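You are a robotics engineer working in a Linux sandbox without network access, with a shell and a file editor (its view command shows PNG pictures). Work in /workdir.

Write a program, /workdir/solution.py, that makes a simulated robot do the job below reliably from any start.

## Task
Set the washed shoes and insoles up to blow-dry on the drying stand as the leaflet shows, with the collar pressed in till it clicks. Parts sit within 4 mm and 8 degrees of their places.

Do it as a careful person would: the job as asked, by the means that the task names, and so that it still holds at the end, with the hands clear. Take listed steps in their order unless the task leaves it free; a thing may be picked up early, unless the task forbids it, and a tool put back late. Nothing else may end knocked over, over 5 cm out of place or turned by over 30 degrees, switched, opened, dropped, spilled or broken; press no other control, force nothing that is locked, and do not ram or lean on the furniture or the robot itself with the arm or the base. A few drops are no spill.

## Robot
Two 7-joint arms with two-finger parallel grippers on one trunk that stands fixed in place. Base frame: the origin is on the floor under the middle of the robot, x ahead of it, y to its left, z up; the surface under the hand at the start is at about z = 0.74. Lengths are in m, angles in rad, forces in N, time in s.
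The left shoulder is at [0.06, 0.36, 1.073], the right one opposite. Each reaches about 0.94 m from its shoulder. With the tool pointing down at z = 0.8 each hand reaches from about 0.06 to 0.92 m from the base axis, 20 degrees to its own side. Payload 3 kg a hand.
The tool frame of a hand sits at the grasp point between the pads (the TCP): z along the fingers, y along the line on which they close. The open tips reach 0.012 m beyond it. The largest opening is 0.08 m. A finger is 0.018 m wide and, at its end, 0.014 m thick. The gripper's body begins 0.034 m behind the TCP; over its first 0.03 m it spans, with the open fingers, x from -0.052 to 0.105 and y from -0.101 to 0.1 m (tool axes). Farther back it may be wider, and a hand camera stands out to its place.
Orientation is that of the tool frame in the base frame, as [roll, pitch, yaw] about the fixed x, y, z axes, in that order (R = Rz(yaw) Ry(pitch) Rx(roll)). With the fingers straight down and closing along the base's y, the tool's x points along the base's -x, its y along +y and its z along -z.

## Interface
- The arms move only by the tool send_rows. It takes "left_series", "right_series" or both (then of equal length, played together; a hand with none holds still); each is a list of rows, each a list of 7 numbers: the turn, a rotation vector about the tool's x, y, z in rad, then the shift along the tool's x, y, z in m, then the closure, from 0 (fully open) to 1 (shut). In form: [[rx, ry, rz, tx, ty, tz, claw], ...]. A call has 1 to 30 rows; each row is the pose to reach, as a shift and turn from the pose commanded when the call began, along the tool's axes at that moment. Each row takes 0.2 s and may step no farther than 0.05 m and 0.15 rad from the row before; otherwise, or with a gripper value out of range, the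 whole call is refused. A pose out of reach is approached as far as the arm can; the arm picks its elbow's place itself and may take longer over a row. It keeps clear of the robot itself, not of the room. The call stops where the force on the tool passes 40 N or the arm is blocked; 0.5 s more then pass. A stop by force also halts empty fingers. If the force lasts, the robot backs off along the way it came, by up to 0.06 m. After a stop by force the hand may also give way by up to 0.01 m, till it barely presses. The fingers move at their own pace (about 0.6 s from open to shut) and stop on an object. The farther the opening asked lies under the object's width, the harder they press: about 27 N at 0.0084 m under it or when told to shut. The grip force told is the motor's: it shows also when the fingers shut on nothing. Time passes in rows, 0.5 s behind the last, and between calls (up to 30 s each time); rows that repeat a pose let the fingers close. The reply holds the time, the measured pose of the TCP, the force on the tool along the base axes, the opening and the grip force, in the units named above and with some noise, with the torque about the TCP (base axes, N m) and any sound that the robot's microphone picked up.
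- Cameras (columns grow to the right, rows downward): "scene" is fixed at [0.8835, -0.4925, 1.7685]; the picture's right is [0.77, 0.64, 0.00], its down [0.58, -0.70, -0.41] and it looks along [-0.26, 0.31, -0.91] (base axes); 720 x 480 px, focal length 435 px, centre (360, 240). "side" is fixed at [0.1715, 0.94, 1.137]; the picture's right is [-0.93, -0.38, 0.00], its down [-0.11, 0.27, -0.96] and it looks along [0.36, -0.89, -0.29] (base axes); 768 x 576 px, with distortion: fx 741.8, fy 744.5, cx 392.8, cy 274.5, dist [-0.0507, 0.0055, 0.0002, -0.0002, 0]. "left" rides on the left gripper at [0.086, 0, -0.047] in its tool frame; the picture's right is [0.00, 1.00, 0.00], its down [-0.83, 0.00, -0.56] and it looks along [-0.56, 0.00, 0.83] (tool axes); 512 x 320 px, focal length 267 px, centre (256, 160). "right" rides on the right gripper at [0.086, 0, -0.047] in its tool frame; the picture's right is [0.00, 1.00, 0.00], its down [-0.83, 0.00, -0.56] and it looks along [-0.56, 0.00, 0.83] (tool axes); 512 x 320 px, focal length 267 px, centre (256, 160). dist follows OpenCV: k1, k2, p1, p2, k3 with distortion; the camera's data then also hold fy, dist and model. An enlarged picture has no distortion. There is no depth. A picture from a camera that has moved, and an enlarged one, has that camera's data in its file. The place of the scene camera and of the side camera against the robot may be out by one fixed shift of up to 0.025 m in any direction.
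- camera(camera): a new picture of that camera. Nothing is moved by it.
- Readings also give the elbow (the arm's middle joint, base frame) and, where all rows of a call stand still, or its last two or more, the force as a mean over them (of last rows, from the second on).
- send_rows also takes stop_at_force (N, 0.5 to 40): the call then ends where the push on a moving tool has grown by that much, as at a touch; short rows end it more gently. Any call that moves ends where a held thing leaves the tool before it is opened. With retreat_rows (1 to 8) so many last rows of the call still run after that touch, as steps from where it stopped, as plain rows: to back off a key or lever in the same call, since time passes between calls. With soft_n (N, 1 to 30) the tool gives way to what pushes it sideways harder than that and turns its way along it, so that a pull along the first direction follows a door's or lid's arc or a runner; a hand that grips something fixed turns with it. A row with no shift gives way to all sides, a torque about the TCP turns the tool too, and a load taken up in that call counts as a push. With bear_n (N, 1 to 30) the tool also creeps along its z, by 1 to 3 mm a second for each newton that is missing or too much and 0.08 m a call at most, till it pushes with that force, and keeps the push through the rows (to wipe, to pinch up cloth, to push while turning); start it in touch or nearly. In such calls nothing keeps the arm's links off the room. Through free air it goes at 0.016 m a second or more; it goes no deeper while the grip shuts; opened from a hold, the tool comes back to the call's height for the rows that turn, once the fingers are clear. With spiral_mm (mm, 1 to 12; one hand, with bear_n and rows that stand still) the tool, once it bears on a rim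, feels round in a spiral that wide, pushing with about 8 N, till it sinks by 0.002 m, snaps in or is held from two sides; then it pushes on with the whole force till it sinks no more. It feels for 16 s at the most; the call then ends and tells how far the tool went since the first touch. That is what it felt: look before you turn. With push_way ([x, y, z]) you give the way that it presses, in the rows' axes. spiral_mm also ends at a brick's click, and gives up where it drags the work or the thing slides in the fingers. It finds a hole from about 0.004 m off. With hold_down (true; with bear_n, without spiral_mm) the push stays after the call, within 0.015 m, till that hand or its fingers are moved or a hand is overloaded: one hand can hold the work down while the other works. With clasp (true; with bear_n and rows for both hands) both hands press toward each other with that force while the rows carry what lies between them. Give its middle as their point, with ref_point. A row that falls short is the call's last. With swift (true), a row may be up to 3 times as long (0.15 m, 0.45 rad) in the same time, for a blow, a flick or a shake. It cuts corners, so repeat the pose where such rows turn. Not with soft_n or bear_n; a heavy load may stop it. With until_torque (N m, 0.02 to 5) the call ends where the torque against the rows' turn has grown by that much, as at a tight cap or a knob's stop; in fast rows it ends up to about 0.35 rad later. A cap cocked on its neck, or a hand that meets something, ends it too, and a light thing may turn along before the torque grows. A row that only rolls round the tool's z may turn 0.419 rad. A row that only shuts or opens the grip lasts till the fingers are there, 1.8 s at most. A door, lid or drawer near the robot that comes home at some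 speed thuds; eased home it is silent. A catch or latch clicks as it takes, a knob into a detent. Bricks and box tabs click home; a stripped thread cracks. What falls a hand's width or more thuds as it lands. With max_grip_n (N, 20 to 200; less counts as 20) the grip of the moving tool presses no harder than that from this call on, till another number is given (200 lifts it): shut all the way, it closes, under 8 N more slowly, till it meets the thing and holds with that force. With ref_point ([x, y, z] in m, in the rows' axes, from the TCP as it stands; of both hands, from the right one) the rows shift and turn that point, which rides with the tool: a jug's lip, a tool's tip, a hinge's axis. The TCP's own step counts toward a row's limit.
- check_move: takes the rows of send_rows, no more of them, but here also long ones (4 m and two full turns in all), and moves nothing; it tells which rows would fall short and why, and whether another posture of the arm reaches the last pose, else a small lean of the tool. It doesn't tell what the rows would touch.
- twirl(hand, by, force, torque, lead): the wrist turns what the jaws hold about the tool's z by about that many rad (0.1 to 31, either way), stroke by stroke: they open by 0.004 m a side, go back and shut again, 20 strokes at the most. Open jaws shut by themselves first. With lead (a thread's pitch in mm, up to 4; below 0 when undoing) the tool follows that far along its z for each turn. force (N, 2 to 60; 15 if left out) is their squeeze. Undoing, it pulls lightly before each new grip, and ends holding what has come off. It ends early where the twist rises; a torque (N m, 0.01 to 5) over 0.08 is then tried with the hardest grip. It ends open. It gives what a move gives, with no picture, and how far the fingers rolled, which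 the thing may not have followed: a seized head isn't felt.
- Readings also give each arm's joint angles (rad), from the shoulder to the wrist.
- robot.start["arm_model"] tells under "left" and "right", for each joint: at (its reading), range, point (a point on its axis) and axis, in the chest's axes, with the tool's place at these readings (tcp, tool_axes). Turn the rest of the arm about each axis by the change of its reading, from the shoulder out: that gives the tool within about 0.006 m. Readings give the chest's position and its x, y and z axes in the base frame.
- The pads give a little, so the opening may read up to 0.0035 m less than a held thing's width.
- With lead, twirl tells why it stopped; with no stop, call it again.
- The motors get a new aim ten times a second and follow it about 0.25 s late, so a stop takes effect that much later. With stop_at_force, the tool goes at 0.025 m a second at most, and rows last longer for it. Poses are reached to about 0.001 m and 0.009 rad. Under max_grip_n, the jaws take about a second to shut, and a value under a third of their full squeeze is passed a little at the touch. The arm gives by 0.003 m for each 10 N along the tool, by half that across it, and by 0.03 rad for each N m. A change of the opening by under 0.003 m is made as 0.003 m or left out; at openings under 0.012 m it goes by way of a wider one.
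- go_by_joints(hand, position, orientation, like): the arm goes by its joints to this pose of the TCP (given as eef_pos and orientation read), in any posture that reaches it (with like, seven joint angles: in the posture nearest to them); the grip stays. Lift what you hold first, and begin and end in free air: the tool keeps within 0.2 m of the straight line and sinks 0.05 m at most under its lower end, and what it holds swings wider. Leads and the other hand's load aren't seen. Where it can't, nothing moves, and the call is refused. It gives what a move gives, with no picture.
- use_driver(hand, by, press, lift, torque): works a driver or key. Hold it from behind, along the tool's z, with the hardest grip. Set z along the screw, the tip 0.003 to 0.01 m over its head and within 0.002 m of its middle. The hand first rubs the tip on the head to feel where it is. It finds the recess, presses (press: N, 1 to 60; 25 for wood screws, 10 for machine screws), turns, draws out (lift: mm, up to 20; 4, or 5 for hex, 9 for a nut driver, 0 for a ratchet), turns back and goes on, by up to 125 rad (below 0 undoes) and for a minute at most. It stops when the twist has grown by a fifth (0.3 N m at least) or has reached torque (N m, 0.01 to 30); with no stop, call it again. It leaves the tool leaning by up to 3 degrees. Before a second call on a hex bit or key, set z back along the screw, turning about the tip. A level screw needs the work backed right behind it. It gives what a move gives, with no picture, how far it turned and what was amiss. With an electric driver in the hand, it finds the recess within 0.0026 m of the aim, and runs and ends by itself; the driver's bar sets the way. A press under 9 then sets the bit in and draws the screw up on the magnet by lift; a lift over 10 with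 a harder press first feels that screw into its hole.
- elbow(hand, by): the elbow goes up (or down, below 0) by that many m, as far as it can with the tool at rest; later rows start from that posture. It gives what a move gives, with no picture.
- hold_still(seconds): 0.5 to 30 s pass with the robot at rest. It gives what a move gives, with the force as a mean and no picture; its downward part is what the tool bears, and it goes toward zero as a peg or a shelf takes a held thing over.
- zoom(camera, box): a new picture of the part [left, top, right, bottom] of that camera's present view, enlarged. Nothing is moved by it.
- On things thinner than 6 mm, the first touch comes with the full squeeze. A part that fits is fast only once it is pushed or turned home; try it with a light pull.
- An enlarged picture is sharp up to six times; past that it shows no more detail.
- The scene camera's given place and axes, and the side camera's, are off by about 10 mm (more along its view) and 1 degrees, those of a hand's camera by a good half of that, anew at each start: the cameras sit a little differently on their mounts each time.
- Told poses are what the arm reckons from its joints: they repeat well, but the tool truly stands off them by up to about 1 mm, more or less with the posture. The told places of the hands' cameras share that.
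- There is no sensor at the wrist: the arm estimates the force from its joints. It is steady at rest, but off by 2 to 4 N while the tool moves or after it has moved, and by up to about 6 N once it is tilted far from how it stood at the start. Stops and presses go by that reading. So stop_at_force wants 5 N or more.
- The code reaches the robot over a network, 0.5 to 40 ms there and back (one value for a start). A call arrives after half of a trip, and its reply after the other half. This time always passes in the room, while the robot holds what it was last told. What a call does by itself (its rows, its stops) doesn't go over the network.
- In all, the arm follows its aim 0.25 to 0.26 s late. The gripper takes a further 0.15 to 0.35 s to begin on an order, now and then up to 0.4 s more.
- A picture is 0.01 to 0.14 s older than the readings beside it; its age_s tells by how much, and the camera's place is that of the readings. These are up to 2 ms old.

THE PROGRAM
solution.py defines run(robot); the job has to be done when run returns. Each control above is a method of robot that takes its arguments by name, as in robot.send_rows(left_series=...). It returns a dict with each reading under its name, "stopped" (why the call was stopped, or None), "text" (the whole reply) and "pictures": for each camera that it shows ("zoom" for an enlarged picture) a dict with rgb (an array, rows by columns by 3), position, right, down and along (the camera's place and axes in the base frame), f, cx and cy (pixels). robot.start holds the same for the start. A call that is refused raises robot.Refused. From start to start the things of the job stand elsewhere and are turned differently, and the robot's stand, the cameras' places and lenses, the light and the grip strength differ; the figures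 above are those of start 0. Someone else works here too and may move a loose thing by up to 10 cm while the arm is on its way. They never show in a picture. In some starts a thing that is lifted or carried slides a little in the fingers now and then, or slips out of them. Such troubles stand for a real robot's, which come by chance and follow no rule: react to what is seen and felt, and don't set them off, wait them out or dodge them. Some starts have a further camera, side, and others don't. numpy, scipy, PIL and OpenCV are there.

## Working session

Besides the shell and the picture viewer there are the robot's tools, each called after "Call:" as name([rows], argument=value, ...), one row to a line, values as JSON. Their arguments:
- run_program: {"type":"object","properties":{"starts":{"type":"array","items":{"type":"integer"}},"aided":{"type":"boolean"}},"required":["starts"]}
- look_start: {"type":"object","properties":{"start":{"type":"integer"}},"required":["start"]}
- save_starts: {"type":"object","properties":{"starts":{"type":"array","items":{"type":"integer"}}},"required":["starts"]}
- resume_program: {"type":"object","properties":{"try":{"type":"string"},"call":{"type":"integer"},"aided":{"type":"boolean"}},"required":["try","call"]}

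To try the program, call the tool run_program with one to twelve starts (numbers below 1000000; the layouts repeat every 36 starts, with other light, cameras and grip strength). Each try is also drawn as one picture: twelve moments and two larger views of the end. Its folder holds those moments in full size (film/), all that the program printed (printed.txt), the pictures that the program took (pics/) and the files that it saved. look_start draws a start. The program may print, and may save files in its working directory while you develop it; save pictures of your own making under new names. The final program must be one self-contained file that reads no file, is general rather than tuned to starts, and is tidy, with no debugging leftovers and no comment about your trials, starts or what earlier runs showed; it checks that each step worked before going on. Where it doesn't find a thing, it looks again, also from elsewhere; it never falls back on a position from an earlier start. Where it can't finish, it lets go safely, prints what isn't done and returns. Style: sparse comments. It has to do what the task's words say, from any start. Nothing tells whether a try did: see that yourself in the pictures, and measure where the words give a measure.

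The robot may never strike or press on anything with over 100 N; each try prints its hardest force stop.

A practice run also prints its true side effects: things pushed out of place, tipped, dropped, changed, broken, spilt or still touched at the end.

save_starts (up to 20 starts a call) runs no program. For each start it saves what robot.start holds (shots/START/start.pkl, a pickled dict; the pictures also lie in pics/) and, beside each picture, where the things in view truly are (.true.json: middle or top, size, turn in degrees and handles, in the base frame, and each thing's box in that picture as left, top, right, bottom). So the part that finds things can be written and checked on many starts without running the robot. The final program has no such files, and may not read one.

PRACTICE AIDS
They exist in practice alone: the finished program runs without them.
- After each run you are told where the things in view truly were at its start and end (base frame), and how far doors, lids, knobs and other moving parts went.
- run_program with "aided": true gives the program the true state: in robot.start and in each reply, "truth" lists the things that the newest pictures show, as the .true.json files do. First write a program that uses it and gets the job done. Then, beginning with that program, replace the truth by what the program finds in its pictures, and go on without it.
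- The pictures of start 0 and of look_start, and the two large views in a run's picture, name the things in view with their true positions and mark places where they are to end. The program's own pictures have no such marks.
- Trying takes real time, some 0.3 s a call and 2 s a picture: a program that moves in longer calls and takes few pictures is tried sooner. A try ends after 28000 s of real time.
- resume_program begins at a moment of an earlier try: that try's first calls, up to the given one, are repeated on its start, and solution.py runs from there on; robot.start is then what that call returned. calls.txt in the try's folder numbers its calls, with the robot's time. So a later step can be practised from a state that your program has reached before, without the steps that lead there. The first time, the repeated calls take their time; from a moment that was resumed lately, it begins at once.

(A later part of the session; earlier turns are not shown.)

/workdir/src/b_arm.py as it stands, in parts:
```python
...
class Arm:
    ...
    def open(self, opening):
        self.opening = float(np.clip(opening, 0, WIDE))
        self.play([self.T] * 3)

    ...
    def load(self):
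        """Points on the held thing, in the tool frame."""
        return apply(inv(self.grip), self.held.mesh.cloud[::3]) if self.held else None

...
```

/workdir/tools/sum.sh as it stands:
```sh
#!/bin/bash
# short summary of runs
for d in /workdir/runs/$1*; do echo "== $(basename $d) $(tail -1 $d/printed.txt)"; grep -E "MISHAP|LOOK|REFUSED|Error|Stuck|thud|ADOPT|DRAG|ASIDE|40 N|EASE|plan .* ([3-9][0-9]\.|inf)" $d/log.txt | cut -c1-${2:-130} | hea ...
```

Call:
run_program(starts=[294,295,296,297,298,299,300,301,302,303,304,305])

```text
start 294: the program ran to its end; ended at 980 s after 783 calls; force stops 0; side effects: none; picture: runs/086_start294/film.png
truly, at the start (base frame, m): drying stand middle [0.788, 0.128, 0.761], turned -90.0 degrees; washed green shoe middle [0.615, 0.445, 0.774], turned 117.0 degrees; washed insole middle [0.844, 0.431, 0.782], turned -93.0 degrees; pipe joiner middle [0.701, -0.4, 0.771], turned -39.0 degrees; air spout middle [0.629, -0.154, 0.768], turned 37.0 degrees; washed green shoe middle [0.755, 0.417, 0.774], turned -97.0 degrees; washed insole middle [0.884, 0.43, 0.782], turned -93.0 degrees; pipe joiner middle [0.498, -0.044, 0.771], turned -168.0 degrees; air spout middle [0.789, -0.318, 0.768], turned -76.0 degrees; scent cartridge middle [0.588, -0.271, 0.751], turned 68.0 degrees; travel hair dryer middle [0.774, -0.106, 0.762], turned 14.0 degrees; dryer collar middle [0.705, -0.27, 0.76], turned -88.0 degrees; wooden insole holder middle [0.866, 0.43, 0.76], turned -93.0 degrees
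truly, at the end (base frame, m): drying stand middle [0.788, 0.129, 0.761], turned -90.0 degrees; washed green shoe middle [0.744, 0.19, 0.786], turned -90.0 degrees; washed insole middle [0.888, 0.188, 0.784], turned -90.0 degrees; pipe joiner middle [0.744, 0.061, 0.789], turned -40.0 degrees; air spout middle [0.832, 0.101, 0.822], turned -90.0 degrees; washed green shoe middle [0.83, 0.188, 0.786], turned -90.0 degrees; washed insole middle [0.684, 0.19, 0.784], turned -90.0 degrees; pipe joiner middle [0.832, 0.061, 0.789], turned -101.0 degrees; air spout middle [0.743, 0.1, 0.822], turned -89.0 degrees; scent cartridge middle [0.788, -0.004, 0.769], turned 90.0 degrees; travel hair dryer middle [0.787, -0.048, 0.855], turned -90.0 degrees; dryer collar middle [0.787, -0.003, 0.794], turned -55.0 degrees
All parts are in place.
real 746 robot 980 calls 783 q3 0.62

start 295: the program ran to its end; ended at 1083 s after 789 calls; force stops 0; side effects: none; picture: runs/086_start295/film.png
truly, at the start (base frame, m): drying stand middle [0.753, 0.018, 0.761], turned -91.0 degrees; washed green shoe middle [0.477, 0.273, 0.774], turned 11.0 degrees; washed insole middle [0.869, 0.342, 0.782], turned -85.0 degrees; pipe joiner middle [0.691, -0.467, 0.771], turned 16.0 degrees; air spout middle [0.7, -0.256, 0.768], turned -118.0 degrees; washed green shoe middle [0.674, 0.375, 0.774], turned 54.0 degrees; washed insole middle [0.908, 0.345, 0.782], turned -85.0 degrees; pipe joiner middle [0.56, -0.288, 0.771], turned 100.0 degrees; air spout middle [0.702, -0.346, 0.768], turned -177.0 degrees; scent cartridge middle [0.853, -0.436, 0.751], turned 152.0 degrees; travel hair dryer middle [0.842, -0.311, 0.761], turned 37.0 degrees; dryer collar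 middle [0.461, -0.159, 0.76], turned -56.0 degrees
truly, at the end (base frame, m): drying stand middle [0.753, 0.018, 0.761], turned -91.0 degrees; washed green shoe middle [0.798, 0.079, 0.786], turned -91.0 degrees; washed insole middle [0.855, 0.076, 0.784], turned -91.0 degrees; pipe joiner middle [0.795, -0.05, 0.789], turned 10.0 degrees; air spout middle [0.797, -0.01, 0.822], turned -92.0 degrees; washed green shoe middle [0.711, 0.079, 0.786], turned -92.0 degrees; washed insole middle [0.651, 0.081, 0.784], turned -91.0 degrees; pipe joiner middle [0.708, -0.048, 0.789], turned 122.0 degrees; air spout middle [0.708, -0.008, 0.822], turned -90.0 degrees; scent cartridge middle [0.75, -0.114, 0.769], turned 88.0 degrees; travel hair dryer middle [0.749, -0.158, 0.855], turned -91.0 degrees; dryer collar middle [0.75, -0.114, 0.794], turned -58.0 degrees
All parts are in place.
real 841 robot 1083 calls 789 q3 1.82

start 296: the program ran to its end; ended at 861 s after 644 calls; force stops 0; side effects: none; picture: runs/086_start296/film.png
truly, at the start (base frame, m): drying stand middle [0.554, 0.13, 0.761], turned -179.0 degrees; washed green shoe middle [0.357, 0.423, 0.774], turned 146.0 degrees; washed insole middle [0.73, 0.396, 0.782], turned -86.0 degrees; pipe joiner middle [0.509, -0.111, 0.771], turned 98.0 degrees; air spout middle [0.451, -0.227, 0.768], turned -11.0 degrees; washed green shoe middle [0.642, 0.391, 0.774], turned -92.0 degrees; washed insole middle [0.77, 0.399, 0.782], turned -86.0 degrees; pipe joiner middle [0.403, -0.12, 0.771], turned 88.0 degrees; air spout middle [0.588, -0.103, 0.768], turned -55.0 degrees; scent cartridge middle [0.56, -0.239, 0.751], turned -124.0 degrees; travel hair dryer middle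 [0.731, -0.196, 0.817], turned -102.0 degrees; dryer collar middle [0.673, -0.371, 0.76], turned -40.0 degrees; wooden dryer holder middle [0.74, -0.152, 0.758], turned -102.0 degrees; wooden insole holder middle [0.751, 0.397, 0.76], turned -86.0 degrees
truly, at the end (base frame, m): drying stand middle [0.554, 0.13, 0.761], turned -179.0 degrees; washed green shoe middle [0.613, 0.174, 0.786], turned -179.0 degrees; washed insole middle [0.612, 0.235, 0.784], turned -179.0 degrees; pipe joiner middle [0.488, 0.085, 0.789], turned 127.0 degrees; air spout middle [0.525, 0.172, 0.822], turned 180.0 degrees; washed green shoe middle [0.614, 0.088, 0.786], turned -178.0 degrees; washed insole middle [0.618, 0.028, 0.784], turned -179.0 degrees; pipe joiner middle [0.486, 0.172, 0.789], turned 134.0 degrees; air spout middle [0.527, 0.085, 0.822], turned -179.0 degrees; scent cartridge middle [0.423, 0.127, 0.769], turned 1.0 degrees; travel hair dryer middle [0.378, 0.127, 0.855], turned -180.0 degrees; dryer collar middle [0.422, 0.127, 0.794], turned 56.0 degrees
All parts are in place.
real 718 robot 861 calls 644 q3 0.65

start 297: the program ran to its end; ended at 1014 s after 763 calls; force stops 0; side effects: none; picture: runs/086_start297/film.png
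truly, at the start (base frame, m): drying stand middle [0.623, 0.01, 0.761], turned -90.0 degrees; washed green shoe middle [0.513, 0.317, 0.774], turned -99.0 degrees; washed insole middle [0.72, 0.303, 0.782], turned -90.0 degrees; pipe joiner middle [0.744, -0.433, 0.771], turned 26.0 degrees; air spout middle [0.644, -0.255, 0.768], turned 92.0 degrees; washed green shoe middle [0.854, 0.365, 0.774], turned 97.0 degrees; washed insole middle [0.76, 0.303, 0.782], turned -90.0 degrees; pipe joiner middle [0.466, 0.051, 0.771], turned -46.0 degrees; air spout middle [0.434, -0.227, 0.768], turned -82.0 degrees; scent cartridge middle [0.589, -0.424, 0.751], turned 175.0 degrees; travel hair dryer middle [0.733, -0.319, 0.783], turned 127.0 degrees; dryer collar middle [0.518, -0.322, 0.76], turned 58.0 degrees; wooden dryer holder middle [0.747, -0.249, 0.758], turned -90.0 degrees; wooden insole holder middle [0.742, 0.303, 0.76], turned -90.0 degrees; leaflet middle [0.916, 0.015, 0.873], turned -87.0 degrees
truly, at the end (base frame, m): drying stand middle [0.623, 0.01, 0.761], turned -90.0 degrees; washed green shoe middle [0.667, 0.069, 0.786], turned -89.0 degrees; washed insole middle [0.52, 0.069, 0.784], turned -90.0 degrees; pipe joiner middle [0.667, -0.057, 0.789], turned 57.0 degrees; air spout middle [0.579, -0.018, 0.822], turned -91.0 degrees; washed green shoe middle [0.58, 0.07, 0.786], turned -90.0 degrees; washed insole middle [0.727, 0.071, 0.784], turned -90.0 degrees; pipe joiner middle [0.579, -0.057, 0.789], turned -89.0 degrees; air spout middle [0.667, -0.018, 0.822], turned -91.0 degrees; scent cartridge middle [0.623, -0.123, 0.769], turned -90.0 degrees; travel hair dryer middle [0.623, -0.167, 0.855], turned -90.0 degrees; dryer collar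 middle [0.623, -0.122, 0.794], turned 81.0 degrees
All parts are in place.
real 786 robot 1014 calls 763 q3 0.73

start 298: the program ran to its end; ended at 864 s after 618 calls; force stops 0; side effects: none; picture: runs/086_start298/film.png
truly, at the start (base frame, m): drying stand middle [0.677, -0.016, 0.761], turned 15.0 degrees; washed green shoe middle [0.728, 0.472, 0.774], turned 154.0 degrees; washed insole middle [0.866, 0.315, 0.782], turned -92.0 degrees; pipe joiner middle [0.518, -0.289, 0.771], turned 103.0 degrees; air spout middle [0.595, -0.438, 0.768], turned 71.0 degrees; washed green shoe middle [0.682, 0.261, 0.774], turned 120.0 degrees; washed insole middle [0.906, 0.313, 0.782], turned -92.0 degrees; pipe joiner middle [0.562, -0.241, 0.771], turned -177.0 degrees; air spout middle [0.714, -0.241, 0.768], turned 31.0 degrees; scent cartridge middle [0.685, -0.326, 0.751], turned -96.0 degrees; travel hair dryer middle [0.875, -0.322, 0.761], turned 12.0 degrees; dryer collar middle [0.813, -0.489, 0.76], turned 121.0 degrees; wooden dryer holder middle [0.889, -0.239, 0.758], turned -90.0 degrees
truly, at the end (base frame, m): drying stand middle [0.677, -0.016, 0.761], turned 15.0 degrees; washed green shoe middle [0.609, 0.011, 0.786], turned 15.0 degrees; washed insole middle [0.647, -0.132, 0.784], turned 15.0 degrees; pipe joiner middle [0.73, 0.044, 0.789], turned 117.0 degrees; air spout middle [0.691, 0.034, 0.822], turned 14.0 degrees; washed green shoe middle [0.631, -0.074, 0.786], turned 16.0 degrees; washed insole middle [0.59, 0.068, 0.784], turned 15.0 degrees; pipe joiner middle [0.754, -0.041, 0.789], turned -165.0 degrees; air spout middle [0.716, -0.051, 0.822], turned 15.0 degrees; scent cartridge middle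 [0.805, 0.019, 0.769], turned -164.0 degrees; travel hair dryer middle [0.846, 0.03, 0.856], turned 15.0 degrees; dryer collar middle [0.804, 0.019, 0.794], turned -123.0 degrees
Not in place: insole
real 697 robot 864 calls 618 q3 0.82

start 299: the program ran to its end; ended at 907 s after 720 calls; force stops 0; side effects: none; picture: runs/086_start299/film.png
truly, at the start (base frame, m): drying stand middle [0.551, 0.076, 0.761], turned -7.0 degrees; washed green shoe middle [0.536, 0.378, 0.774], turned -126.0 degrees; washed insole middle [0.817, 0.401, 0.782], turned -90.0 degrees; pipe joiner middle [0.751, -0.331, 0.771], turned -120.0 degrees; air spout middle [0.806, 0.023, 0.768], turned -134.0 degrees; washed green shoe middle [0.733, 0.333, 0.774], turned -79.0 degrees; washed insole middle [0.857, 0.4, 0.782], turned -90.0 degrees; pipe joiner middle [0.537, -0.233, 0.771], turned -144.0 degrees; air spout middle [0.525, -0.127, 0.768], turned -176.0 degrees; scent cartridge middle [0.639, -0.166, 0.751], turned -171.0 degrees; travel hair dryer middle [0.85, -0.172, 0.817], turned -87.0 degrees; dryer collar middle [0.736, -0.189, 0.76], turned -158.0 degrees; wooden dryer holder middle [0.847, -0.127, 0.758], turned -87.0 degrees; wooden insole holder middle [0.839, 0.401, 0.76], turned -90.0 degrees
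truly, at the end (base frame, m): drying stand middle [0.551, 0.076, 0.761], turned -7.0 degrees; washed green shoe middle [0.496, 0.127, 0.786], turned -6.0 degrees; washed insole middle [0.504, 0.186, 0.784], turned -7.0 degrees; pipe joiner middle [0.623, 0.112, 0.789], turned -58.0 degrees; air spout middle [0.574, 0.03, 0.822], turned -8.0 degrees; washed green shoe middle [0.486, 0.04, 0.786], turned -6.0 degrees; washed insole middle [0.479, -0.02, 0.784], turned -7.0 degrees; pipe joiner middle [0.613, 0.024, 0.789], turned -147.0 degrees; air spout middle [0.584, 0.118, 0.822], turned -8.0 degrees; scent cartridge middle [0.681, 0.061, 0.769], turned 173.0 degrees; travel hair dryer middle [0.726, 0.056, 0.855], turned -6.0 degrees; dryer collar middle [0.682, 0.061, 0.794], turned -114.0 degrees
All parts are in place.
real 699 robot 907 calls 720 q3 0.58

start 300: the program ran to its end; ended at 939 s after 699 calls; force stops 0; side effects: none; picture: runs/086_start300/film.png
truly, at the start (base frame, m): drying stand middle [0.765, 0.013, 0.761], turned -85.0 degrees; washed green shoe middle [0.459, 0.228, 0.774], turned -28.0 degrees; washed insole middle [0.814, 0.31, 0.782], turned -90.0 degrees; pipe joiner middle [0.574, 0.115, 0.771], turned -91.0 degrees; air spout middle [0.592, -0.325, 0.768], turned -48.0 degrees; washed green shoe middle [0.643, 0.312, 0.774], turned -89.0 degrees; washed insole middle [0.854, 0.309, 0.782], turned -90.0 degrees; pipe joiner middle [0.63, -0.233, 0.771], turned 101.0 degrees; air spout middle [0.487, -0.419, 0.768], turned -57.0 degrees; scent cartridge middle [0.749, -0.208, 0.751], turned -77.0 degrees; travel hair dryer middle [0.532, -0.104, 0.761], turned -150.0 degrees; dryer collar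 middle [0.728, -0.367, 0.76], turned 41.0 degrees; wooden dryer holder middle [0.838, -0.24, 0.758], turned -90.0 degrees; wooden insole holder middle [0.835, 0.31, 0.76], turned -90.0 degrees
truly, at the end (base frame, m): drying stand middle [0.766, 0.013, 0.761], turned -85.0 degrees; washed green shoe middle [0.717, 0.07, 0.786], turned -85.0 degrees; washed insole middle [0.86, 0.083, 0.784], turned -85.0 degrees; pipe joiner middle [0.815, -0.05, 0.789], turned -141.0 degrees; air spout middle [0.812, -0.01, 0.822], turned -86.0 degrees; washed green shoe middle [0.805, 0.078, 0.786], turned -85.0 degrees; washed insole middle [0.657, 0.065, 0.784], turned -85.0 degrees; pipe joiner middle [0.728, -0.057, 0.789], turned 106.0 degrees; air spout middle [0.725, -0.018, 0.822], turned -86.0 degrees; scent cartridge middle [0.777, -0.119, 0.769], turned -85.0 degrees; travel hair dryer middle [0.781, -0.162, 0.855], turned -84.0 degrees; dryer collar middle [0.777, -0.118, 0.794], turned 82.0 degrees
All parts are in place.
real 766 robot 939 calls 699 q3 0.62

start 301: the program ran to its end; ended at 1101 s after 771 calls; force stops 0; side effects: none; picture: runs/086_start301/film.png
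truly, at the start (base frame, m): drying stand middle [0.621, 0.084, 0.761], turned 7.0 degrees; washed green shoe middle [0.42, 0.351, 0.774], turned -75.0 degrees; washed insole middle [0.773, 0.367, 0.782], turned -105.0 degrees; pipe joiner middle [0.539, -0.131, 0.771], turned -124.0 degrees; air spout middle [0.524, -0.359, 0.768], turned 97.0 degrees; washed green shoe middle [0.602, 0.352, 0.774], turned -114.0 degrees; washed insole middle [0.812, 0.357, 0.782], turned -105.0 degrees; pipe joiner middle [0.564, -0.454, 0.771], turned 137.0 degrees; air spout middle [0.608, -0.209, 0.768], turned -166.0 degrees; scent cartridge middle [0.388, -0.093, 0.751], turned 48.0 degrees; travel hair dryer middle [0.747, -0.347, 0.761], turned -167.0 degrees; dryer collar middle [0.386, -0.296, 0.76], turned -144.0 degrees; wooden dryer holder middle [0.738, -0.19, 0.758], turned -90.0 degrees; wooden insole holder middle [0.794, 0.362, 0.76], turned -105.0 degrees; leaflet middle [0.917, 0.03, 0.873], turned -90.0 degrees
truly, at the end (base frame, m): drying stand middle [0.621, 0.084, 0.761], turned 7.0 degrees; washed green shoe middle [0.557, 0.12, 0.786], turned 7.0 degrees; washed insole middle [0.548, 0.179, 0.784], turned 7.0 degrees; pipe joiner middle [0.682, 0.135, 0.789], turned -95.0 degrees; air spout middle [0.653, 0.044, 0.822], turned 6.0 degrees; washed green shoe middle [0.568, 0.033, 0.786], turned 7.0 degrees; washed insole middle [0.575, -0.027, 0.784], turned 7.0 degrees; pipe joiner middle [0.693, 0.048, 0.789], turned 153.0 degrees; air spout middle [0.643, 0.13, 0.822], turned 7.0 degrees; scent cartridge middle [0.752, 0.099, 0.769], turned -173.0 degrees; travel hair dryer middle [0.797, 0.105, 0.855], turned 7.0 degrees; dryer collar middle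 [0.752, 0.099, 0.794], turned -113.0 degrees
All parts are in place.
real 858 robot 1101 calls 771 q3 0.72

start 302: the program ran to its end; ended at 1350 s after 913 calls; force stops 0; side effects: none; picture: runs/086_start302/film.png
truly, at the start (base frame, m): drying stand middle [0.563, -0.086, 0.761], turned -20.0 degrees; washed green shoe middle [0.494, 0.156, 0.774], turned 8.0 degrees; washed insole middle [0.721, 0.206, 0.782], turned -88.0 degrees; pipe joiner middle [0.61, -0.558, 0.771], turned -98.0 degrees; air spout middle [0.385, -0.525, 0.768], turned -176.0 degrees; washed green shoe middle [0.582, 0.318, 0.774], turned -44.0 degrees; washed insole middle [0.761, 0.207, 0.782], turned -88.0 degrees; pipe joiner middle [0.679, -0.451, 0.771], turned -70.0 degrees; air spout middle [0.644, -0.352, 0.768], turned -75.0 degrees; scent cartridge middle [0.428, -0.375, 0.751], turned -133.0 degrees; travel hair dryer middle [0.885, -0.451, 0.762], turned -63.0 degrees; dryer collar middle [0.554, -0.403, 0.76], turned 172.0 degrees; wooden dryer holder middle [0.738, -0.34, 0.758], turned -90.0 degrees; wooden insole holder middle [0.742, 0.207, 0.76], turned -88.0 degrees
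truly, at the end (base frame, m): drying stand middle [0.563, -0.086, 0.761], turned -20.0 degrees; washed green shoe middle [0.492, -0.107, 0.786], turned -21.0 degrees; washed insole middle [0.471, -0.163, 0.784], turned -20.0 degrees; pipe joiner middle [0.642, -0.068, 0.789], turned -9.0 degrees; air spout middle [0.574, -0.137, 0.822], turned -21.0 degrees; washed green shoe middle [0.523, -0.025, 0.786], turned -20.0 degrees; washed insole middle [0.543, 0.032, 0.784], turned -20.0 degrees; pipe joiner middle [0.611, -0.151, 0.789], turned -77.0 degrees; air spout middle [0.604, -0.055, 0.822], turned -20.0 degrees; scent cartridge middle [0.687, -0.131, 0.769], turned 160.0 degrees; travel hair dryer middle [0.729, -0.148, 0.855], turned -20.0 degrees; dryer collar middle [0.687, -0.132, 0.794], turned -155.0 degrees; wooden dryer holder middle [0.738, -0.34, 0.758], turned -90.0 degrees
All parts are in place.
real 969 robot 1350 calls 913 q3 0.72

start 303: the program ran to its end; ended at 957 s after 676 calls; force stops 0; side effects: none; picture: runs/086_start303/film.png
truly, at the start (base frame, m): drying stand middle [0.453, 0.021, 0.761], turned 177.0 degrees; washed green shoe middle [0.401, 0.35, 0.774], turned 95.0 degrees; washed insole middle [0.733, 0.288, 0.782], turned -94.0 degrees; pipe joiner middle [0.509, -0.231, 0.771], turned 119.0 degrees; air spout middle [0.414, -0.3, 0.768], turned -97.0 degrees; washed green shoe middle [0.609, 0.306, 0.774], turned -82.0 degrees; washed insole middle [0.773, 0.285, 0.782], turned -94.0 degrees; pipe joiner middle [0.742, -0.066, 0.771], turned -152.0 degrees; air spout middle [0.61, -0.165, 0.768], turned -152.0 degrees; scent cartridge middle [0.659, -0.415, 0.751], turned 145.0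 degrees; travel hair dryer middle [0.83, -0.287, 0.761], turned 125.0 degrees; dryer collar middle [0.569, -0.327, 0.76], turned 154.0 degrees; wooden insole holder middle [0.755, 0.287, 0.76], turned -94.0 degrees; leaflet middle [0.92, 0.016, 0.873], turned -88.0 degrees; wooden dryer holder middle [0.738, -0.24, 0.758], turned -90.0 degrees
truly, at the end (base frame, m): drying stand middle [0.453, 0.021, 0.761], turned 177.0 degrees; washed green shoe middle [0.511, -0.025, 0.786], turned 177.0 degrees; washed insole middle [0.511, -0.086, 0.784], turned 177.0 degrees; pipe joiner middle [0.384, -0.02, 0.789], turned 169.0 degrees; air spout middle [0.423, -0.023, 0.822], turned 176.0 degrees; washed green shoe middle [0.514, 0.062, 0.786], turned 177.0 degrees; washed insole middle [0.519, 0.122, 0.784], turned 177.0 degrees; pipe joiner middle [0.388, 0.068, 0.789], turned -103.0 degrees; air spout middle [0.428, 0.065, 0.822], turned 176.0 degrees; scent cartridge middle [0.322, 0.026, 0.769], turned -3.0 degrees; travel hair dryer middle [0.277, 0.028, 0.855], turned 178.0 degrees; dryer collar middle [0.322, 0.027, 0.794], turned -168.0 degrees
All parts are in place.
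real 809 robot 958 calls 676 q3 0.56

start 304: the program ran to its end; ended at 1375 s after 887 calls; force stops 0; side effects: none; picture: runs/086_start304/film.png
truly, at the start (base frame, m): drying stand middle [0.642, -0.113, 0.761], turned 175.0 degrees; washed green shoe middle [0.522, 0.156, 0.774], turned 39.0 degrees; washed insole middle [0.82, 0.207, 0.782], turned -88.0 degrees; pipe joiner middle [0.753, -0.322, 0.771], turned -90.0 degrees; air spout middle [0.523, -0.327, 0.768], turned 61.0 degrees; washed green shoe middle [0.697, 0.285, 0.774], turned -88.0 degrees; washed insole middle [0.86, 0.208, 0.782], turned -88.0 degrees; pipe joiner middle [0.813, -0.425, 0.771], turned -36.0 degrees; air spout middle [0.658, -0.304, 0.768], turned 24.0 degrees; scent cartridge middle [0.668, -0.545, 0.751], turned 75.0 degrees; travel hair dryer middle [0.859, -0.524, 0.762], turned -55.0 degrees; dryer collar middle [0.655, -0.445, 0.76], turned -35.0 degrees
truly, at the end (base frame, m): drying stand middle [0.642, -0.113, 0.761], turned 175.0 degrees; washed green shoe middle [0.697, -0.159, 0.786], turned 173.0 degrees; washed insole middle [0.712, -0.015, 0.784], turned 175.0 degrees; pipe joiner middle [0.571, -0.152, 0.789], turned -61.0 degrees; air spout middle [0.618, -0.068, 0.822], turned 174.0 degrees; washed green shoe middle [0.706, -0.075, 0.786], turned 175.0 degrees; washed insole middle [0.695, -0.222, 0.784], turned 175.0 degrees; pipe joiner middle [0.579, -0.063, 0.789], turned -39.0 degrees; air spout middle [0.611, -0.155, 0.822], turned 175.0 degrees; scent cartridge middle [0.511, -0.102, 0.769], turned -5.0 degrees; travel hair dryer middle [0.466, -0.098, 0.855], turned 175.0 degrees; dryer collar middle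 [0.511, -0.102, 0.794], turned 14.0 degrees
All parts are in place.
real 1044 robot 1375 calls 887 q3 0.80

start 305: the program ran to its end; ended at 953 s after 685 calls; force stops 0; side effects: none; picture: runs/086_start305/film.png
truly, at the start (base frame, m): drying stand middle [0.609, 0.018, 0.761], turned -93.0 degrees; washed green shoe middle [0.336, 0.065, 0.774], turned -79.0 degrees; washed insole middle [0.753, 0.349, 0.782], turned -89.0 degrees; pipe joiner middle [0.77, -0.127, 0.771], turned -130.0 degrees; air spout middle [0.57, -0.237, 0.768], turned -100.0 degrees; washed green shoe middle [0.651, 0.311, 0.774], turned -117.0 degrees; washed insole middle [0.793, 0.35, 0.782], turned -89.0 degrees; pipe joiner middle [0.509, -0.209, 0.771], turned 28.0 degrees; air spout middle [0.397, -0.116, 0.768], turned 0.0 degrees; scent cartridge middle [0.385, -0.276, 0.751], turned -167.0 degrees; travel hair dryer middle [0.754, -0.408, 0.761], turned -160.0 degrees; dryer collar middle [0.552, -0.463, 0.76], turned 127.0 degrees; wooden dryer holder middle [0.701, -0.301, 0.758], turned -90.0 degrees; wooden insole holder middle [0.775, 0.349, 0.76], turned -89.0 degrees; leaflet middle [0.925, -0.006, 0.873], turned -91.0 degrees
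truly, at the end (base frame, m): drying stand middle [0.609, 0.018, 0.761], turned -93.0 degrees; washed green shoe middle [0.568, 0.077, 0.786], turned -94.0 degrees; washed insole middle [0.509, 0.084, 0.784], turned -93.0 degrees; pipe joiner middle [0.561, -0.046, 0.789], turned -105.0 degrees; air spout middle [0.651, -0.013, 0.822], turned -93.0 degrees; washed green shoe middle [0.657, 0.076, 0.786], turned -93.0 degrees; washed insole middle [0.716, 0.072, 0.784], turned -93.0 degrees; pipe joiner middle [0.649, -0.052, 0.789], turned 42.0 degrees; air spout middle [0.564, -0.007, 0.822], turned -93.0 degrees; scent cartridge middle [0.602, -0.114, 0.769], turned -94.0 degrees; travel hair dryer middle [0.598, -0.158, 0.855], turned -94.0 degrees; dryer collar middle [0.601, -0.113, 0.794], turned 171.0 degrees; wooden dryer holder middle [0.701, -0.301, 0.758], turned -90.0 degrees
All parts are in place.
real 786 robot 952 calls 685 q3 0.92
```

```bash
cd /workdir && tools/sum.sh 086 120 7; for r in 298 304 305; do echo $r; grep -E "END (shoe|insole)|fit (shoe|insole) [23]|placed" runs/086_start$r/log.txt | tail -14 | cut -c1-130; done
```

```text
== 086_start294 real 746 robot 980 calls 783 q3 0.62
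[204 258s] plan insole 39.7 1 Stop
[583 709s] plan dryer 53.6 3 Stop
[611 757s] ADOPT
[624 772s] plan dryer 31.8 2 Stop
== 086_start295 real 841 robot 1083 calls 789 q3 1.82
[84 134s] ADOPT
[84 134s] MISHAP the shoe has turned too far in the fingers
[140 216s] ADOPT
[188 267s] plan insole 38.9 1 Stop
[230 326s] plan insole 43.8 1 Stop
[243 345s] MISHAP the hand met something on its way to the insole
[277 400s] plan insole 45.5 1 Stop
== 086_start296 real 718 robot 861 calls 644 q3 0.65
[90 129s] ADOPT
[104 148s] ADOPT
[448 575s] MISHAP the collar slipped out of the fingers
[480 629s] plan collar 33.6 1 Stop
== 086_start297 real 786 robot 1014 calls 763 q3 0.73
[135 198s] ADOPT
[408 541s] ADOPT
[484 636s] ADOPT
[534 690s] plan dryer 49.4 3 Stop
== 086_start298 real 697 robot 864 calls 618 q3 0.82
[100 151s] MISHAP the shoe is not where it was
[238 343s] plan insole 44.0 1 Stop
[424 570s] plan cartridge 41.2 2 Stop
[534 713s] plan dryer 45.2 1 Handover
== 086_start299 real 699 robot 907 calls 720 q3 0.58
[121 160s] MISHAP the shoe slipped out of the fingers
[542 686s] ADOPT
[655 817s] ADOPT
== 086_start300 real 766 robot 939 calls 699 q3 0.62
[152 205s] plan insole 35.3 1 Stop
== 086_start301 real 858 robot 1101 calls 771 q3 0.72
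[97 149s] MISHAP the shoe is not where it was
[573 783s] plan dryer 42.6 1 Handover
== 086_start302 real 969 robot 1350 calls 913 q3 0.72
[366 486s] MISHAP the spout slipped out of the fingers
[392 526s] plan spout 63.0 1 Handover
[518 695s] plan dryer 45.4 3 Stop
[531 714s] MISHAP the dryer slipped out of the fingers
[562 770s] plan dryer 46.3 3 Stop
[769 1108s] MISHAP the insole is not where it was
[850 1235s] MISHAP the insole is not where it was
== 086_start303 real 809 robot 958 calls 676 q3 0.56
[68 111s] MISHAP the shoe is not where it was
[403 540s] MISHAP the cartridge slipped out of the fingers
[489 656s] MISHAP the collar slipped out of the fingers
[533 722s] MISHAP the collar slipped out of the fingers
[598 813s] plan dryer 42.4 1 Handover
== 086_start304 real 1044 robot 1375 calls 887 q3 0.80
[178 259s] plan insole 39.3 1 Stop
[196 290s] MISHAP the insole slipped out of the fingers
[227 346s] plan insole inf 0 []
[227 346s] ASIDE insole [ 672. -205.   48.] inf 0
[227 346s] ASIDE spout [ 659. -305.   29.] 15.1 1
[249 386s] ADOPT
[267 407s] MISHAP there is no way to bring the insole to its place
== 086_start305 real 786 robot 952 calls 685 q3 0.92
[65 112s] MISHAP the shoe is not where it was
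[148 226s] ADOPT
[648 894s] ADOPT
298
[492 658s] placed [   0.6   -0.3   -0.     0.    -0.  -180. ] [0.7 0. ] 
[534 713s] placed [ -0.2   0.2   0.   -0.   -0.  180. ] [0.3 0. ] 
[594 820s] placed [-1.4  0.  -0.   0.   0.  -0.1] [1.4 0.1] 
[602 833s]  fit shoe 2 q 0.86 [630.5 -74.5  12.   -0.    0.   16.1] moved 0.1 0.5
[602 833s]  fit insole 2 q 0.93 [ 645.1 -127.4   12.2    8.7   -0.3   17.8] moved 3.8 9.0
[602 833s]  fit insole 2 q 0.99 [ 643.9 -123.2   12.7   17.7   -0.4   17.5] moved 7.8 12.9
[614 852s]  fit shoe 3 q 0.83 [631.8 -74.7  12.   -0.   -0.   15.7] moved 0.9 0.5
[614 852s]  fit insole 3 q 0.74 [ 645.6 -125.4   12.8   12.4   -0.4   16.3] moved 2.5 5.5
[614 852s]  fit insole 3 q 0.85 [591.9  64.4  12.   -5.3   0.   15.1] moved 1.0 0.5
[614 852s]  fit shoe 3 q 0.86 [609.9  10.3  12.   -0.   -0.   14.9] moved 1.7 0.1
[618 864s] END shoe [0.5 0.2]
[618 864s] END shoe [2.1 0.6]
[618 864s] END insole [ 0.6 12.4]
[618 864s] END insole [0.7 5.3]
304
[825 1275s]  fit shoe 3 q 0.86 [705.5 -75.3  12.   -0.    0.  175.1] moved 2.0 0.9
[825 1275s]  fit insole 3 q 0.91 [711.2 -18.1  12.1   4.8  -0.  174.8] moved 2.1 0.8
[825 1275s]  fit insole 3 q 0.92 [ 694.7 -220.4   12.    -4.2    0.   175. ] moved 1.5 0.1
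[858 1321s] placed [-0.9  0.4  0.1 -0.  -0.  -0.2] [1.  0.2] 
[872 1343s]  fit shoe 2 q 0.86 [ 699.3 -158.1   12.    -0.     0.   172.4] moved 1.2 0.2
[872 1343s]  fit insole 2 q 0.87 [ 696.5 -219.4   12.    -4.4    0.   174.9] moved 1.2 0.3
[881 1358s]  fit shoe 3 q 0.81 [ 697.7 -159.3   12.    -0.     0.   172.4] moved 1.1 0.1
[881 1358s]  fit shoe 3 q 0.83 [705.5 -74.9  12.   -0.    0.  175. ] moved 0.1 0.1
[881 1358s]  fit insole 3 q 0.89 [711.2 -17.7  12.1   4.7  -0.  174.8] moved 0.2 0.1
[881 1358s]  fit insole 3 q 0.90 [ 694.5 -220.2   12.    -4.3    0.   175. ] moved 1.4 0.2
[887 1375s] END shoe [0.8 0. ]
[887 1375s] END shoe [3.8 2.7]
[887 1375s] END insole [0.8 4.7]
[887 1375s] END insole [0.9 4.3]
305
[625 861s]  fit shoe 3 q 0.84 [657.   75.   12.    0.    0.  -92.5] moved 1.0 0.1
[625 861s]  fit insole 3 q 0.92 [511.7  83.4  11.9   5.1  -0.  -93.1] moved 2.8 2.5
[625 861s]  fit insole 3 q 0.95 [714.   71.2  12.   -4.8  -0.  -93. ] moved 2.5 0.2
[625 861s]  fit shoe 3 q 0.85 [569.6  78.3  12.    0.    0.  -93.1] moved 1.8 0.4
[657 903s] placed [ 0.9 -0.1  0.  -0.   0.  -0.6] [0.9 0.6] 
[670 920s]  fit shoe 2 q 0.73 [658.3  77.7  12.    0.    0.  -92.6] moved 3.0 0.2
[681 940s]  fit shoe 3 q 0.74 [657.3  77.3  12.    0.    0.  -92.8] moved 0.9 0.4
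[681 940s]  fit insole 3 q 0.80 [511.6  83.9  11.9   4.9  -0.  -93.2] moved 1.0 0.3
[681 940s]  fit insole 2 q 0.82 [715.   71.   12.   -3.5  -0.  -93.1] moved 0.6 1.3
[681 940s]  fit shoe 3 q 0.69 [568.8  78.2  12.    0.    0.  -93.9] moved 1.5 0.1
[685 952s] END shoe [2.6 0.8]
[685 952s] END shoe [2.2 0.7]
[685 952s] END insole [0.8 4.9]
[685 952s] END insole [1.3 3.5]
```

```bash
cd /workdir && grep -E "fit shoe|placed|MISHAP|plan |TAKE|ASIDE|DRAG|put: left" runs/086_start304/log.txt | cut -c1-140 | awk -F'[][ ]' '$2>=60' | grep -vE "fit shoe .*\[70[3-7]" | head -90
```

```text
[62 111s]  fit shoe 1 q 0.91 [697.2 284.4   0.    0.    0.  -88.1] moved 1.4 0.1
[64 113s]  fit shoe 1 q 0.97 [697.2 284.6   0.    0.    0.  -88.1] moved 0.2 0.0
[88 139s] put: left 0.5
[92 143s] placed [-1.  -0.1 -0.   0.   0.  -0. ] [1. 0.] 
[92 143s] plan shoe 14.7 1 Stop
[96 152s] TAKE right shoe grasp [14.  0. 40.  0.  0.  0.] opening 71.5 tool [532.4 163.6  40.   -0.    0.   39.1]
[101 161s]  fit shoe 1 q 0.98 [523.2 155.6   0.   -0.    0.   39.1] moved 2.0 0.0
[103 162s]  fit shoe 1 q 0.97 [523.1 155.4   0.   -0.    0.   38.9] moved 0.3 0.1
[127 190s] put: left 0.3
[131 193s]  fit shoe 1 q 0.92 [ 699.6 -162.5   12.     0.     0.   174.7] moved 1.1 0.4
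[131 193s] placed [-1.1  0.  -0.   0.   0.  -0.4] [1.1 0.4] 
[131 193s] plan insole 18.8 1 Stop
[137 209s] TAKE left insole grasp [-15.   0.  34.   0.   0.   0.] opening 15 tool [821.1 222.   44.    3.    0.  -87.7]
[173 255s] put: left -0.1
[178 259s] placed [-0.2  0.6  0.   4.8  0.  -0. ] [0.9 4.8] 
[178 259s] plan insole 39.3 1 Stop
[181 269s] TAKE left insole grasp [30.  0. 48.  0. 15.  0.] opening 20 tool [856.6 178.6  57.2  12.4  14.7 -84.2]
[196 290s] MISHAP the insole slipped out of the fingers
[205 302s]  fit shoe 3 q 0.71 [ 698.  -162.4   12.     0.     0.   174.4] moved 0.7 0.1
[227 346s]  fit shoe 3 q 0.79 [ 699.1 -162.8   12.     0.     0.   174. ] moved 1.1 0.6
[227 346s] plan insole inf 0 []
[227 346s] ASIDE insole [ 672. -205.   48.] inf 0
[227 346s] ASIDE spout [ 659. -305.   29.] 15.1 1
[231 362s] TAKE right spout grasp [17.  0. 47.  0.  0.  0.] opening 40 tool [ 674.7 -297.9   47.     0.     0.    23.4]
[263 404s] put: left 1.0
[267 407s] MISHAP there is no way to bring the insole to its place
[280 429s]  fit shoe 3 q 0.65 [ 698.1 -162.5   12.     0.     0.   174.4] moved 1.0 0.8
[303 473s]  fit shoe 3 q 0.84 [ 698.9 -162.8   12.     0.     0.   174.2] moved 0.8 0.4
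[303 473s] plan insole 52.4 1 Handover
[307 487s] TAKE right insole grasp [-45.  -11.3  20.6 -90.    0.  180. ] opening 59.2 tool [ 716.7 -219.5   53.5   34.8   12.3  -20.1]
[310 492s] plan insole 53.4 1 Handover
[310 492s] TAKE right insole grasp [-45.  -11.3  20.6 -90.    0.  180. ] opening 59.2 tool [ 729.3 -219.8   53.5   34.8   12.3  -15.1]
[312 494s] MISHAP the insole is not where it was
[321 506s]  fit shoe 3 q 0.58 [ 698.4 -163.4   12.     0.     0.   174.8] moved 1.4 0.7
[343 548s]  fit shoe 3 q 0.80 [ 697.7 -162.3   12.     0.     0.   175.1] moved 0.2 0.1
[343 548s] plan insole inf 0 []
[343 548s] ASIDE insole [ 677. -199.   52.] inf 0
[343 548s] DRAG right [ 677. -199.   52.] [ -35. -130.    0.] True [ 662.7 -188.8   90.4    0.    25.    30. ]
[350 595s] MISHAP there is no way to bring the insole to its place
[360 609s]  fit shoe 3 q 0.53 [ 696.9 -161.6   12.    -0.     0.   175.3] moved 0.9 0.2
[383 652s]  fit shoe 3 q 0.81 [ 697.7 -159.8   12.    -0.     0.   172.9] moved 2.4 2.5
[383 652s] plan shoe inf 0 []
[383 652s] plan insole 26.4 1 Stop
[383 652s] TAKE right insole grasp [30.  0. 48.  0.  0.  0.] opening 11 tool [ 646.1 -201.2   71.8   19.3   -0.7  174.8]
[414 700s] put: left 0.5
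[419 704s] placed [-1.6  1.  -0.  -1.3  0.   0.7] [1.7 1.5] 
[419 704s] plan joiner 12.1 1 Stop
[421 710s] TAKE right joiner grasp [ 0.  0. 53.  0.  0.  0.] opening 38 tool [ 812.7 -425.9   53.    -0.     0.    42. ]
[453 749s] put: left -0.2
[457 753s] placed [  -0.4    0.3   -0.     0.    -0.  -135. ] [0.5 0. ] 
[457 753s] plan joiner 12.1 1 Stop
[457 753s] TAKE right joiner grasp [ 0.  0. 53.  0.  0.  0.] opening 38 tool [ 753.4 -322.1   53.    -0.     0.    35.7]
[487 789s] put: left 0.1
[491 793s] placed [  -0.4    0.    -0.     0.    -0.  -120. ] [0.4 0. ] 
[491 793s] plan spout 12.1 1 Stop
[494 800s] TAKE left spout grasp [  17.    0.   47.    0.    0. -180.] opening 40 tool [416.8 105.   47.   -0.   -0.  -80.5]
[509 820s] MISHAP the spout slipped out of the fingers
[538 870s]  fit shoe 3 q 0.80 [ 699.  -159.3   12.     0.     0.   172.4] moved 2.0 0.4
[538 870s] plan spout 12.2 1 Stop
[542 884s] TAKE right spout grasp [17.  0. 47.  0.  0.  0.] opening 40 tool [ 531.4 -312.8   47.     0.     0.    61.3]
[574 923s] put: left -0.7
[578 927s] placed [-0.3 -0.3  0.   0.  -0.   0. ] [0.4 0. ] 
[578 927s] plan spout 42.6 1 Handover
[582 939s] TAKE left spout grasp [  37.5    5.8   10.4 -180.   -75.    90. ] opening 46 tool [574.8 134.6  20.5   1.6 -12.  -50. ]
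[612 984s] plan spout 12.2 1 InHand
[643 1033s] put: left -0.5
[648 1036s] placed [-0.1 -0.1  1.1 -0.4  0.5  0.6] [1.1 0.9] 
[648 1036s] plan cartridge 24.3 1 Stop
[650 1042s] TAKE right cartridge grasp [ 0.  0. 22.  0.  0.  0.] opening 21.8 tool [ 668.6 -546.2   22.    -0.    -0.    75.3]
[681 1078s] put: left 0.4
[685 1082s] placed [ -0.4   0.6  -0.   -0.   -0.  179.9] [0.8 0.1] 
[685 1082s] plan collar 12.1 1 Stop
[685 1082s] TAKE right collar grasp [ 0.  0. 30.  0.  0.  0.] opening 74 tool [ 655.4 -447.    30.     0.     0.    35. ]
[714 1118s] put: left -0.2
[718 1122s] placed [ -0.1  -0.1  -0.    0.   -0.  -90. ] [0.1 0. ] 
[718 1122s] plan dryer 31.1 2 Stop
[718 1122s] TAKE right dryer grasp [   0.    0.   65. -100.   90.    0.] opening 69.5 tool [ 838.5 -487.6   26.5   -3.5    4.9   35.7]
[750 1178s] put: left 1.1
[757 1184s] placed [  -0.5   -0.6   -1.1    0.4    1.9 -165.9] [ 87.3 165.9] 
[757 1184s] plan dryer 12.3 1 Stop
[759 1191s] TAKE right dryer grasp [  0.   0. 112.   0.   0. -20.] opening 76.4 tool [ 510.9 -101.4  157.5   -0.     0.1  -10.8]
[798 1237s] put: left -0.8
[804 1244s] placed [ 0.3 -0.3  0.  -0.   0.   0.4] [0.3 0.4] 
[816 1261s]  fit shoe 2 q 0.89 [ 699.9 -158.7   12.    -0.     0.   172.3] moved 0.9 0.1
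[825 1275s]  fit shoe 3 q 0.80 [ 697.7 -159.6   12.    -0.     0.   172.4] moved 1.6 0.2
[825 1275s] plan spout 12.3 1 Stop
[831 1292s] TAKE left spout grasp [17.  0. 47.  0.  0.  0.] opening 40 tool [ 595.8 -152.1  101.3    0.4   -4.7  178.7]
[854 1317s] put: left 0.6
[858 1321s] placed [-0.9  0.4  0.1 -0.  -0.  -0.2] [1.  0.2] 
[872 1343s]  fit shoe 2 q 0.86 [ 699.3 -158.1   12.    -0.     0.   172.4] moved 1.2 0.2
```

```bash
cd /workdir && grep -E "fit shoe|placed|MISHAP|plan |TAKE|put: left|PUT|ADOPT|across shoe|regrip" runs/086_start305/log.txt | cut -c1-140 | awk -F'[][ ]' '$2>=60 && $2<175' | head -50; for k in shoe insole spout dryer; do echo $k; cat runs/0[4-8]*/log.txt | grep "TRUE $k" | sed 's/.*TRUE [a-z]* \[\([^]]*\)\].*/\1/' | awk '{d=sqrt($1*$1+$2*$2+$3*$3); h[int(d*2)]++; n++} END{for(i=0;i<12;i++) printf "%.1f:%d ", i/2, h[i]; print " n="n}'; done
```

```text
[60 98s] plan shoe 12.1 1 Stop
[60 98s] TAKE left shoe grasp [14.  0. 40.  0.  0.  0.] opening 71.5 tool [337.4  51.4  40.    0.    0.  -79.6]
[65 112s]  fit shoe 1 q 0.22 [337.4  60.3  -0.    0.    0.  -77. ] moved 5.5 2.7
[65 112s] MISHAP the shoe is not where it was
[93 158s]  fit shoe 2 q 0.90 [411.2  30.    0.   -0.    0.  -81.9] moved 0.5 0.3
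[93 158s] plan shoe 12.2 1 Stop
[93 158s] TAKE left shoe grasp [14.  0. 40.  0.  0.  0.] opening 71.5 tool [ 645.8  299.8   40.     0.     0.  -117.4]
[97 166s]  fit shoe 1 q 0.95 [ 651.3  310.8    0.     0.     0.  -117. ] moved 1.7 0.4
[99 167s]  fit shoe 1 q 0.97 [ 651.7  310.8    0.     0.     0.  -117.1] moved 0.3 0.1
[106 175s] PUT [655.9  76.   12.   -0.   -0.  -93.4] tool [655.   62.   52.1  -0.   -0.  -93.4] F [0.7 0.5 0.7]
[111 180s] regrip 0.96 0.95 [ 0.3 -0.2 -0.3 -2.  -0.4 -0.6]
[117 185s] regrip 0.96 0.96 [ 0.7 -0.5 -0.6 -2.4 -0.7 -0.5]
[122 190s] put: left 0.2
[126 194s]  fit shoe 1 q 0.96 [657.   75.1  12.    0.   -0.  -92.5] moved 0.5 0.9
[126 194s] placed [-0.1  0.5 -0.   0.   0.   0.9] [0.5 0.9] 
[126 194s] plan shoe 14.7 1 Stop
[128 200s] TAKE right shoe grasp [ 14.   0.  40.   0.  15. 180.] opening 71.5 tool [413.2  16.1  40.    0.   15.   98.1]
[134 210s]  fit shoe 1 q 0.81 [411.3  30.4   0.   -0.    0.  -82.5] moved 0.4 0.6
[136 212s]  fit shoe 1 q 0.85 [411.6  30.3   0.   -0.    0.  -82.4] moved 0.3 0.2
[143 220s] PUT [568.7  80.3  12.    0.   -0.  -93.4] tool [567.8  66.4  52.6  -0.   15.   86.6] F [-0.4  0.2  1. ]
[148 226s] regrip 0.83 0.9 [-1.2  0.3  2.3 -0.9  5.6 -0.5]
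[148 226s] ADOPT
[154 236s] across shoe 0.6 [ 2.4  0.  -1.5  0.  -6.7 -0. ] 
[160 245s] regrip 0.88 0.92 [ 0.5 -0.3 -2.7 -0.4  0.2 -0.1]
[161 245s] across shoe 0.81 [-0.5  0.  -0.8  0.   1.4  0. ] 
[166 254s] put: left 0.3
[171 258s]  fit shoe 2 q 0.79 [569.5  79.6  12.    0.   -0.  -93.6] moved 1.2 0.2
[171 258s] placed [ 0.9  0.8 -0.  -0.   0.  -0.2] [1.2 0.2] 
[171 258s] plan insole 16.1 1 Stop
shoe
0.0:0 0.5:98 1.0:84 1.5:43 2.0:13 2.5:3 3.0:0 3.5:0 4.0:0 4.5:0 5.0:0 5.5:0  n=244
insole
0.0:0 0.5:2 1.0:40 1.5:67 2.0:75 2.5:33 3.0:18 3.5:3 4.0:1 4.5:1 5.0:1 5.5:0  n=244
spout
0.0:0 0.5:0 1.0:0 1.5:0 2.0:0 2.5:10 3.0:35 3.5:89 4.0:54 4.5:6 5.0:1 5.5:0  n=244
dryer
0.0:0 0.5:1 1.0:3 1.5:30 2.0:35 2.5:21 3.0:3 3.5:1 4.0:1 4.5:0 5.0:0 5.5:0  n=122
```

```bash
cd /workdir && ls start0/pics shots | head -30; f=$(ls shots/*/pics/*scene.true.json | head -1); python3 -c "
import json,sys
d=json.load(open('$f'))
d=d if isinstance(d,list) else d.get('things',d)
for t in d[:20]: print({k:v for k,v in t.items() if k!='box'})" | cut -c1-260
```

```text
shots:
0
1
10
11
12
13
14
15
16
17
18
19
2
20
21
22
23
3
4
5
6
7
8
9

start0/pics:
000_left.json
000_left.png
000_right.json
{'name': 'drying stand', 'centre': [0.454, 0.006, 0.761], 'size': [0.34, 0.23, 0.042], 'yaw': 167.0, 'tilt': 0, 'foot_top_z': [0.74, 0.782]}
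{'name': 'washed green shoe', 'centre': [0.485, 0.389, 0.774], 'size': [0.185, 0.067, 0.068], 'yaw': 102.0, 'tilt': 0, 'foot_top_z': [0.74, 0.808]}
{'name': 'washed insole', 'centre': [0.673, 0.359, 0.782], 'size': [0.164, 0.004, 0.063], 'yaw': -83.0, 'tilt': 3, 'foot_top_z': [0.75, 0.813]}
{'name': 'pipe joiner', 'centre': [0.561, -0.199, 0.771], 'size': [0.029, 0.029, 0.062], 'yaw': 19.0, 'tilt': 0, 'foot_top_z': [0.74, 0.802]}
{'name': 'air spout', 'centre': [0.573, -0.433, 0.768], 'size': [0.103, 0.028, 0.057], 'yaw': -80.0, 'tilt': 0, 'foot_top_z': [0.74, 0.797]}
{'name': 'washed green shoe', 'centre': [0.514, 0.221, 0.774], 'size': [0.185, 0.067, 0.068], 'yaw': 5.0, 'tilt': 0, 'foot_top_z': [0.74, 0.808]}
{'name': 'washed insole', 'centre': [0.712, 0.363, 0.782], 'size': [0.164, 0.004, 0.063], 'yaw': -83.0, 'tilt': 3, 'foot_top_z': [0.75, 0.813]}
{'name': 'pipe joiner', 'centre': [0.362, -0.224, 0.771], 'size': [0.029, 0.029, 0.062], 'yaw': -17.0, 'tilt': 0, 'foot_top_z': [0.74, 0.802]}
{'name': 'air spout', 'centre': [0.717, -0.106, 0.768], 'size': [0.103, 0.028, 0.057], 'yaw': -76.0, 'tilt': 0, 'foot_top_z': [0.74, 0.797]}
{'name': 'scent cartridge', 'centre': [0.513, -0.264, 0.751], 'size': [0.044, 0.044, 0.023], 'yaw': -13.0, 'tilt': 0, 'foot_top_z': [0.74, 0.763]}
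{'name': 'travel hair dryer', 'centre': [0.813, -0.38, 0.761], 'size': [0.141, 0.056, 0.14], 'yaw': 40.0, 'tilt': 85, 'foot_top_z': [0.72, 0.803]}
{'name': 'dryer collar', 'centre': [0.733, -0.447, 0.76], 'size': [0.056, 0.056, 0.04], 'yaw': 90.0, 'tilt': 0, 'foot_top_z': [0.74, 0.78]}
{'name': 'wooden dryer holder', 'centre': [0.738, -0.24, 0.758], 'size': [0.09, 0.09, 0.036], 'yaw': -90.0, 'tilt': 0, 'foot_top_z': [0.74, 0.776]}
{'name': 'wooden insole holder', 'centre': [0.694, 0.361, 0.76], 'size': [0.2, 0.064, 0.04], 'yaw': -83.0, 'tilt': 0, 'foot_top_z': [0.74, 0.78]}
{'name': 'leaflet', 'centre': [0.894, 0.036, 0.873], 'size': [0.42, 0.193, 0.265], 'yaw': -88.0, 'tilt': 0, 'foot_top_z': [0.74, 1.005]}
```

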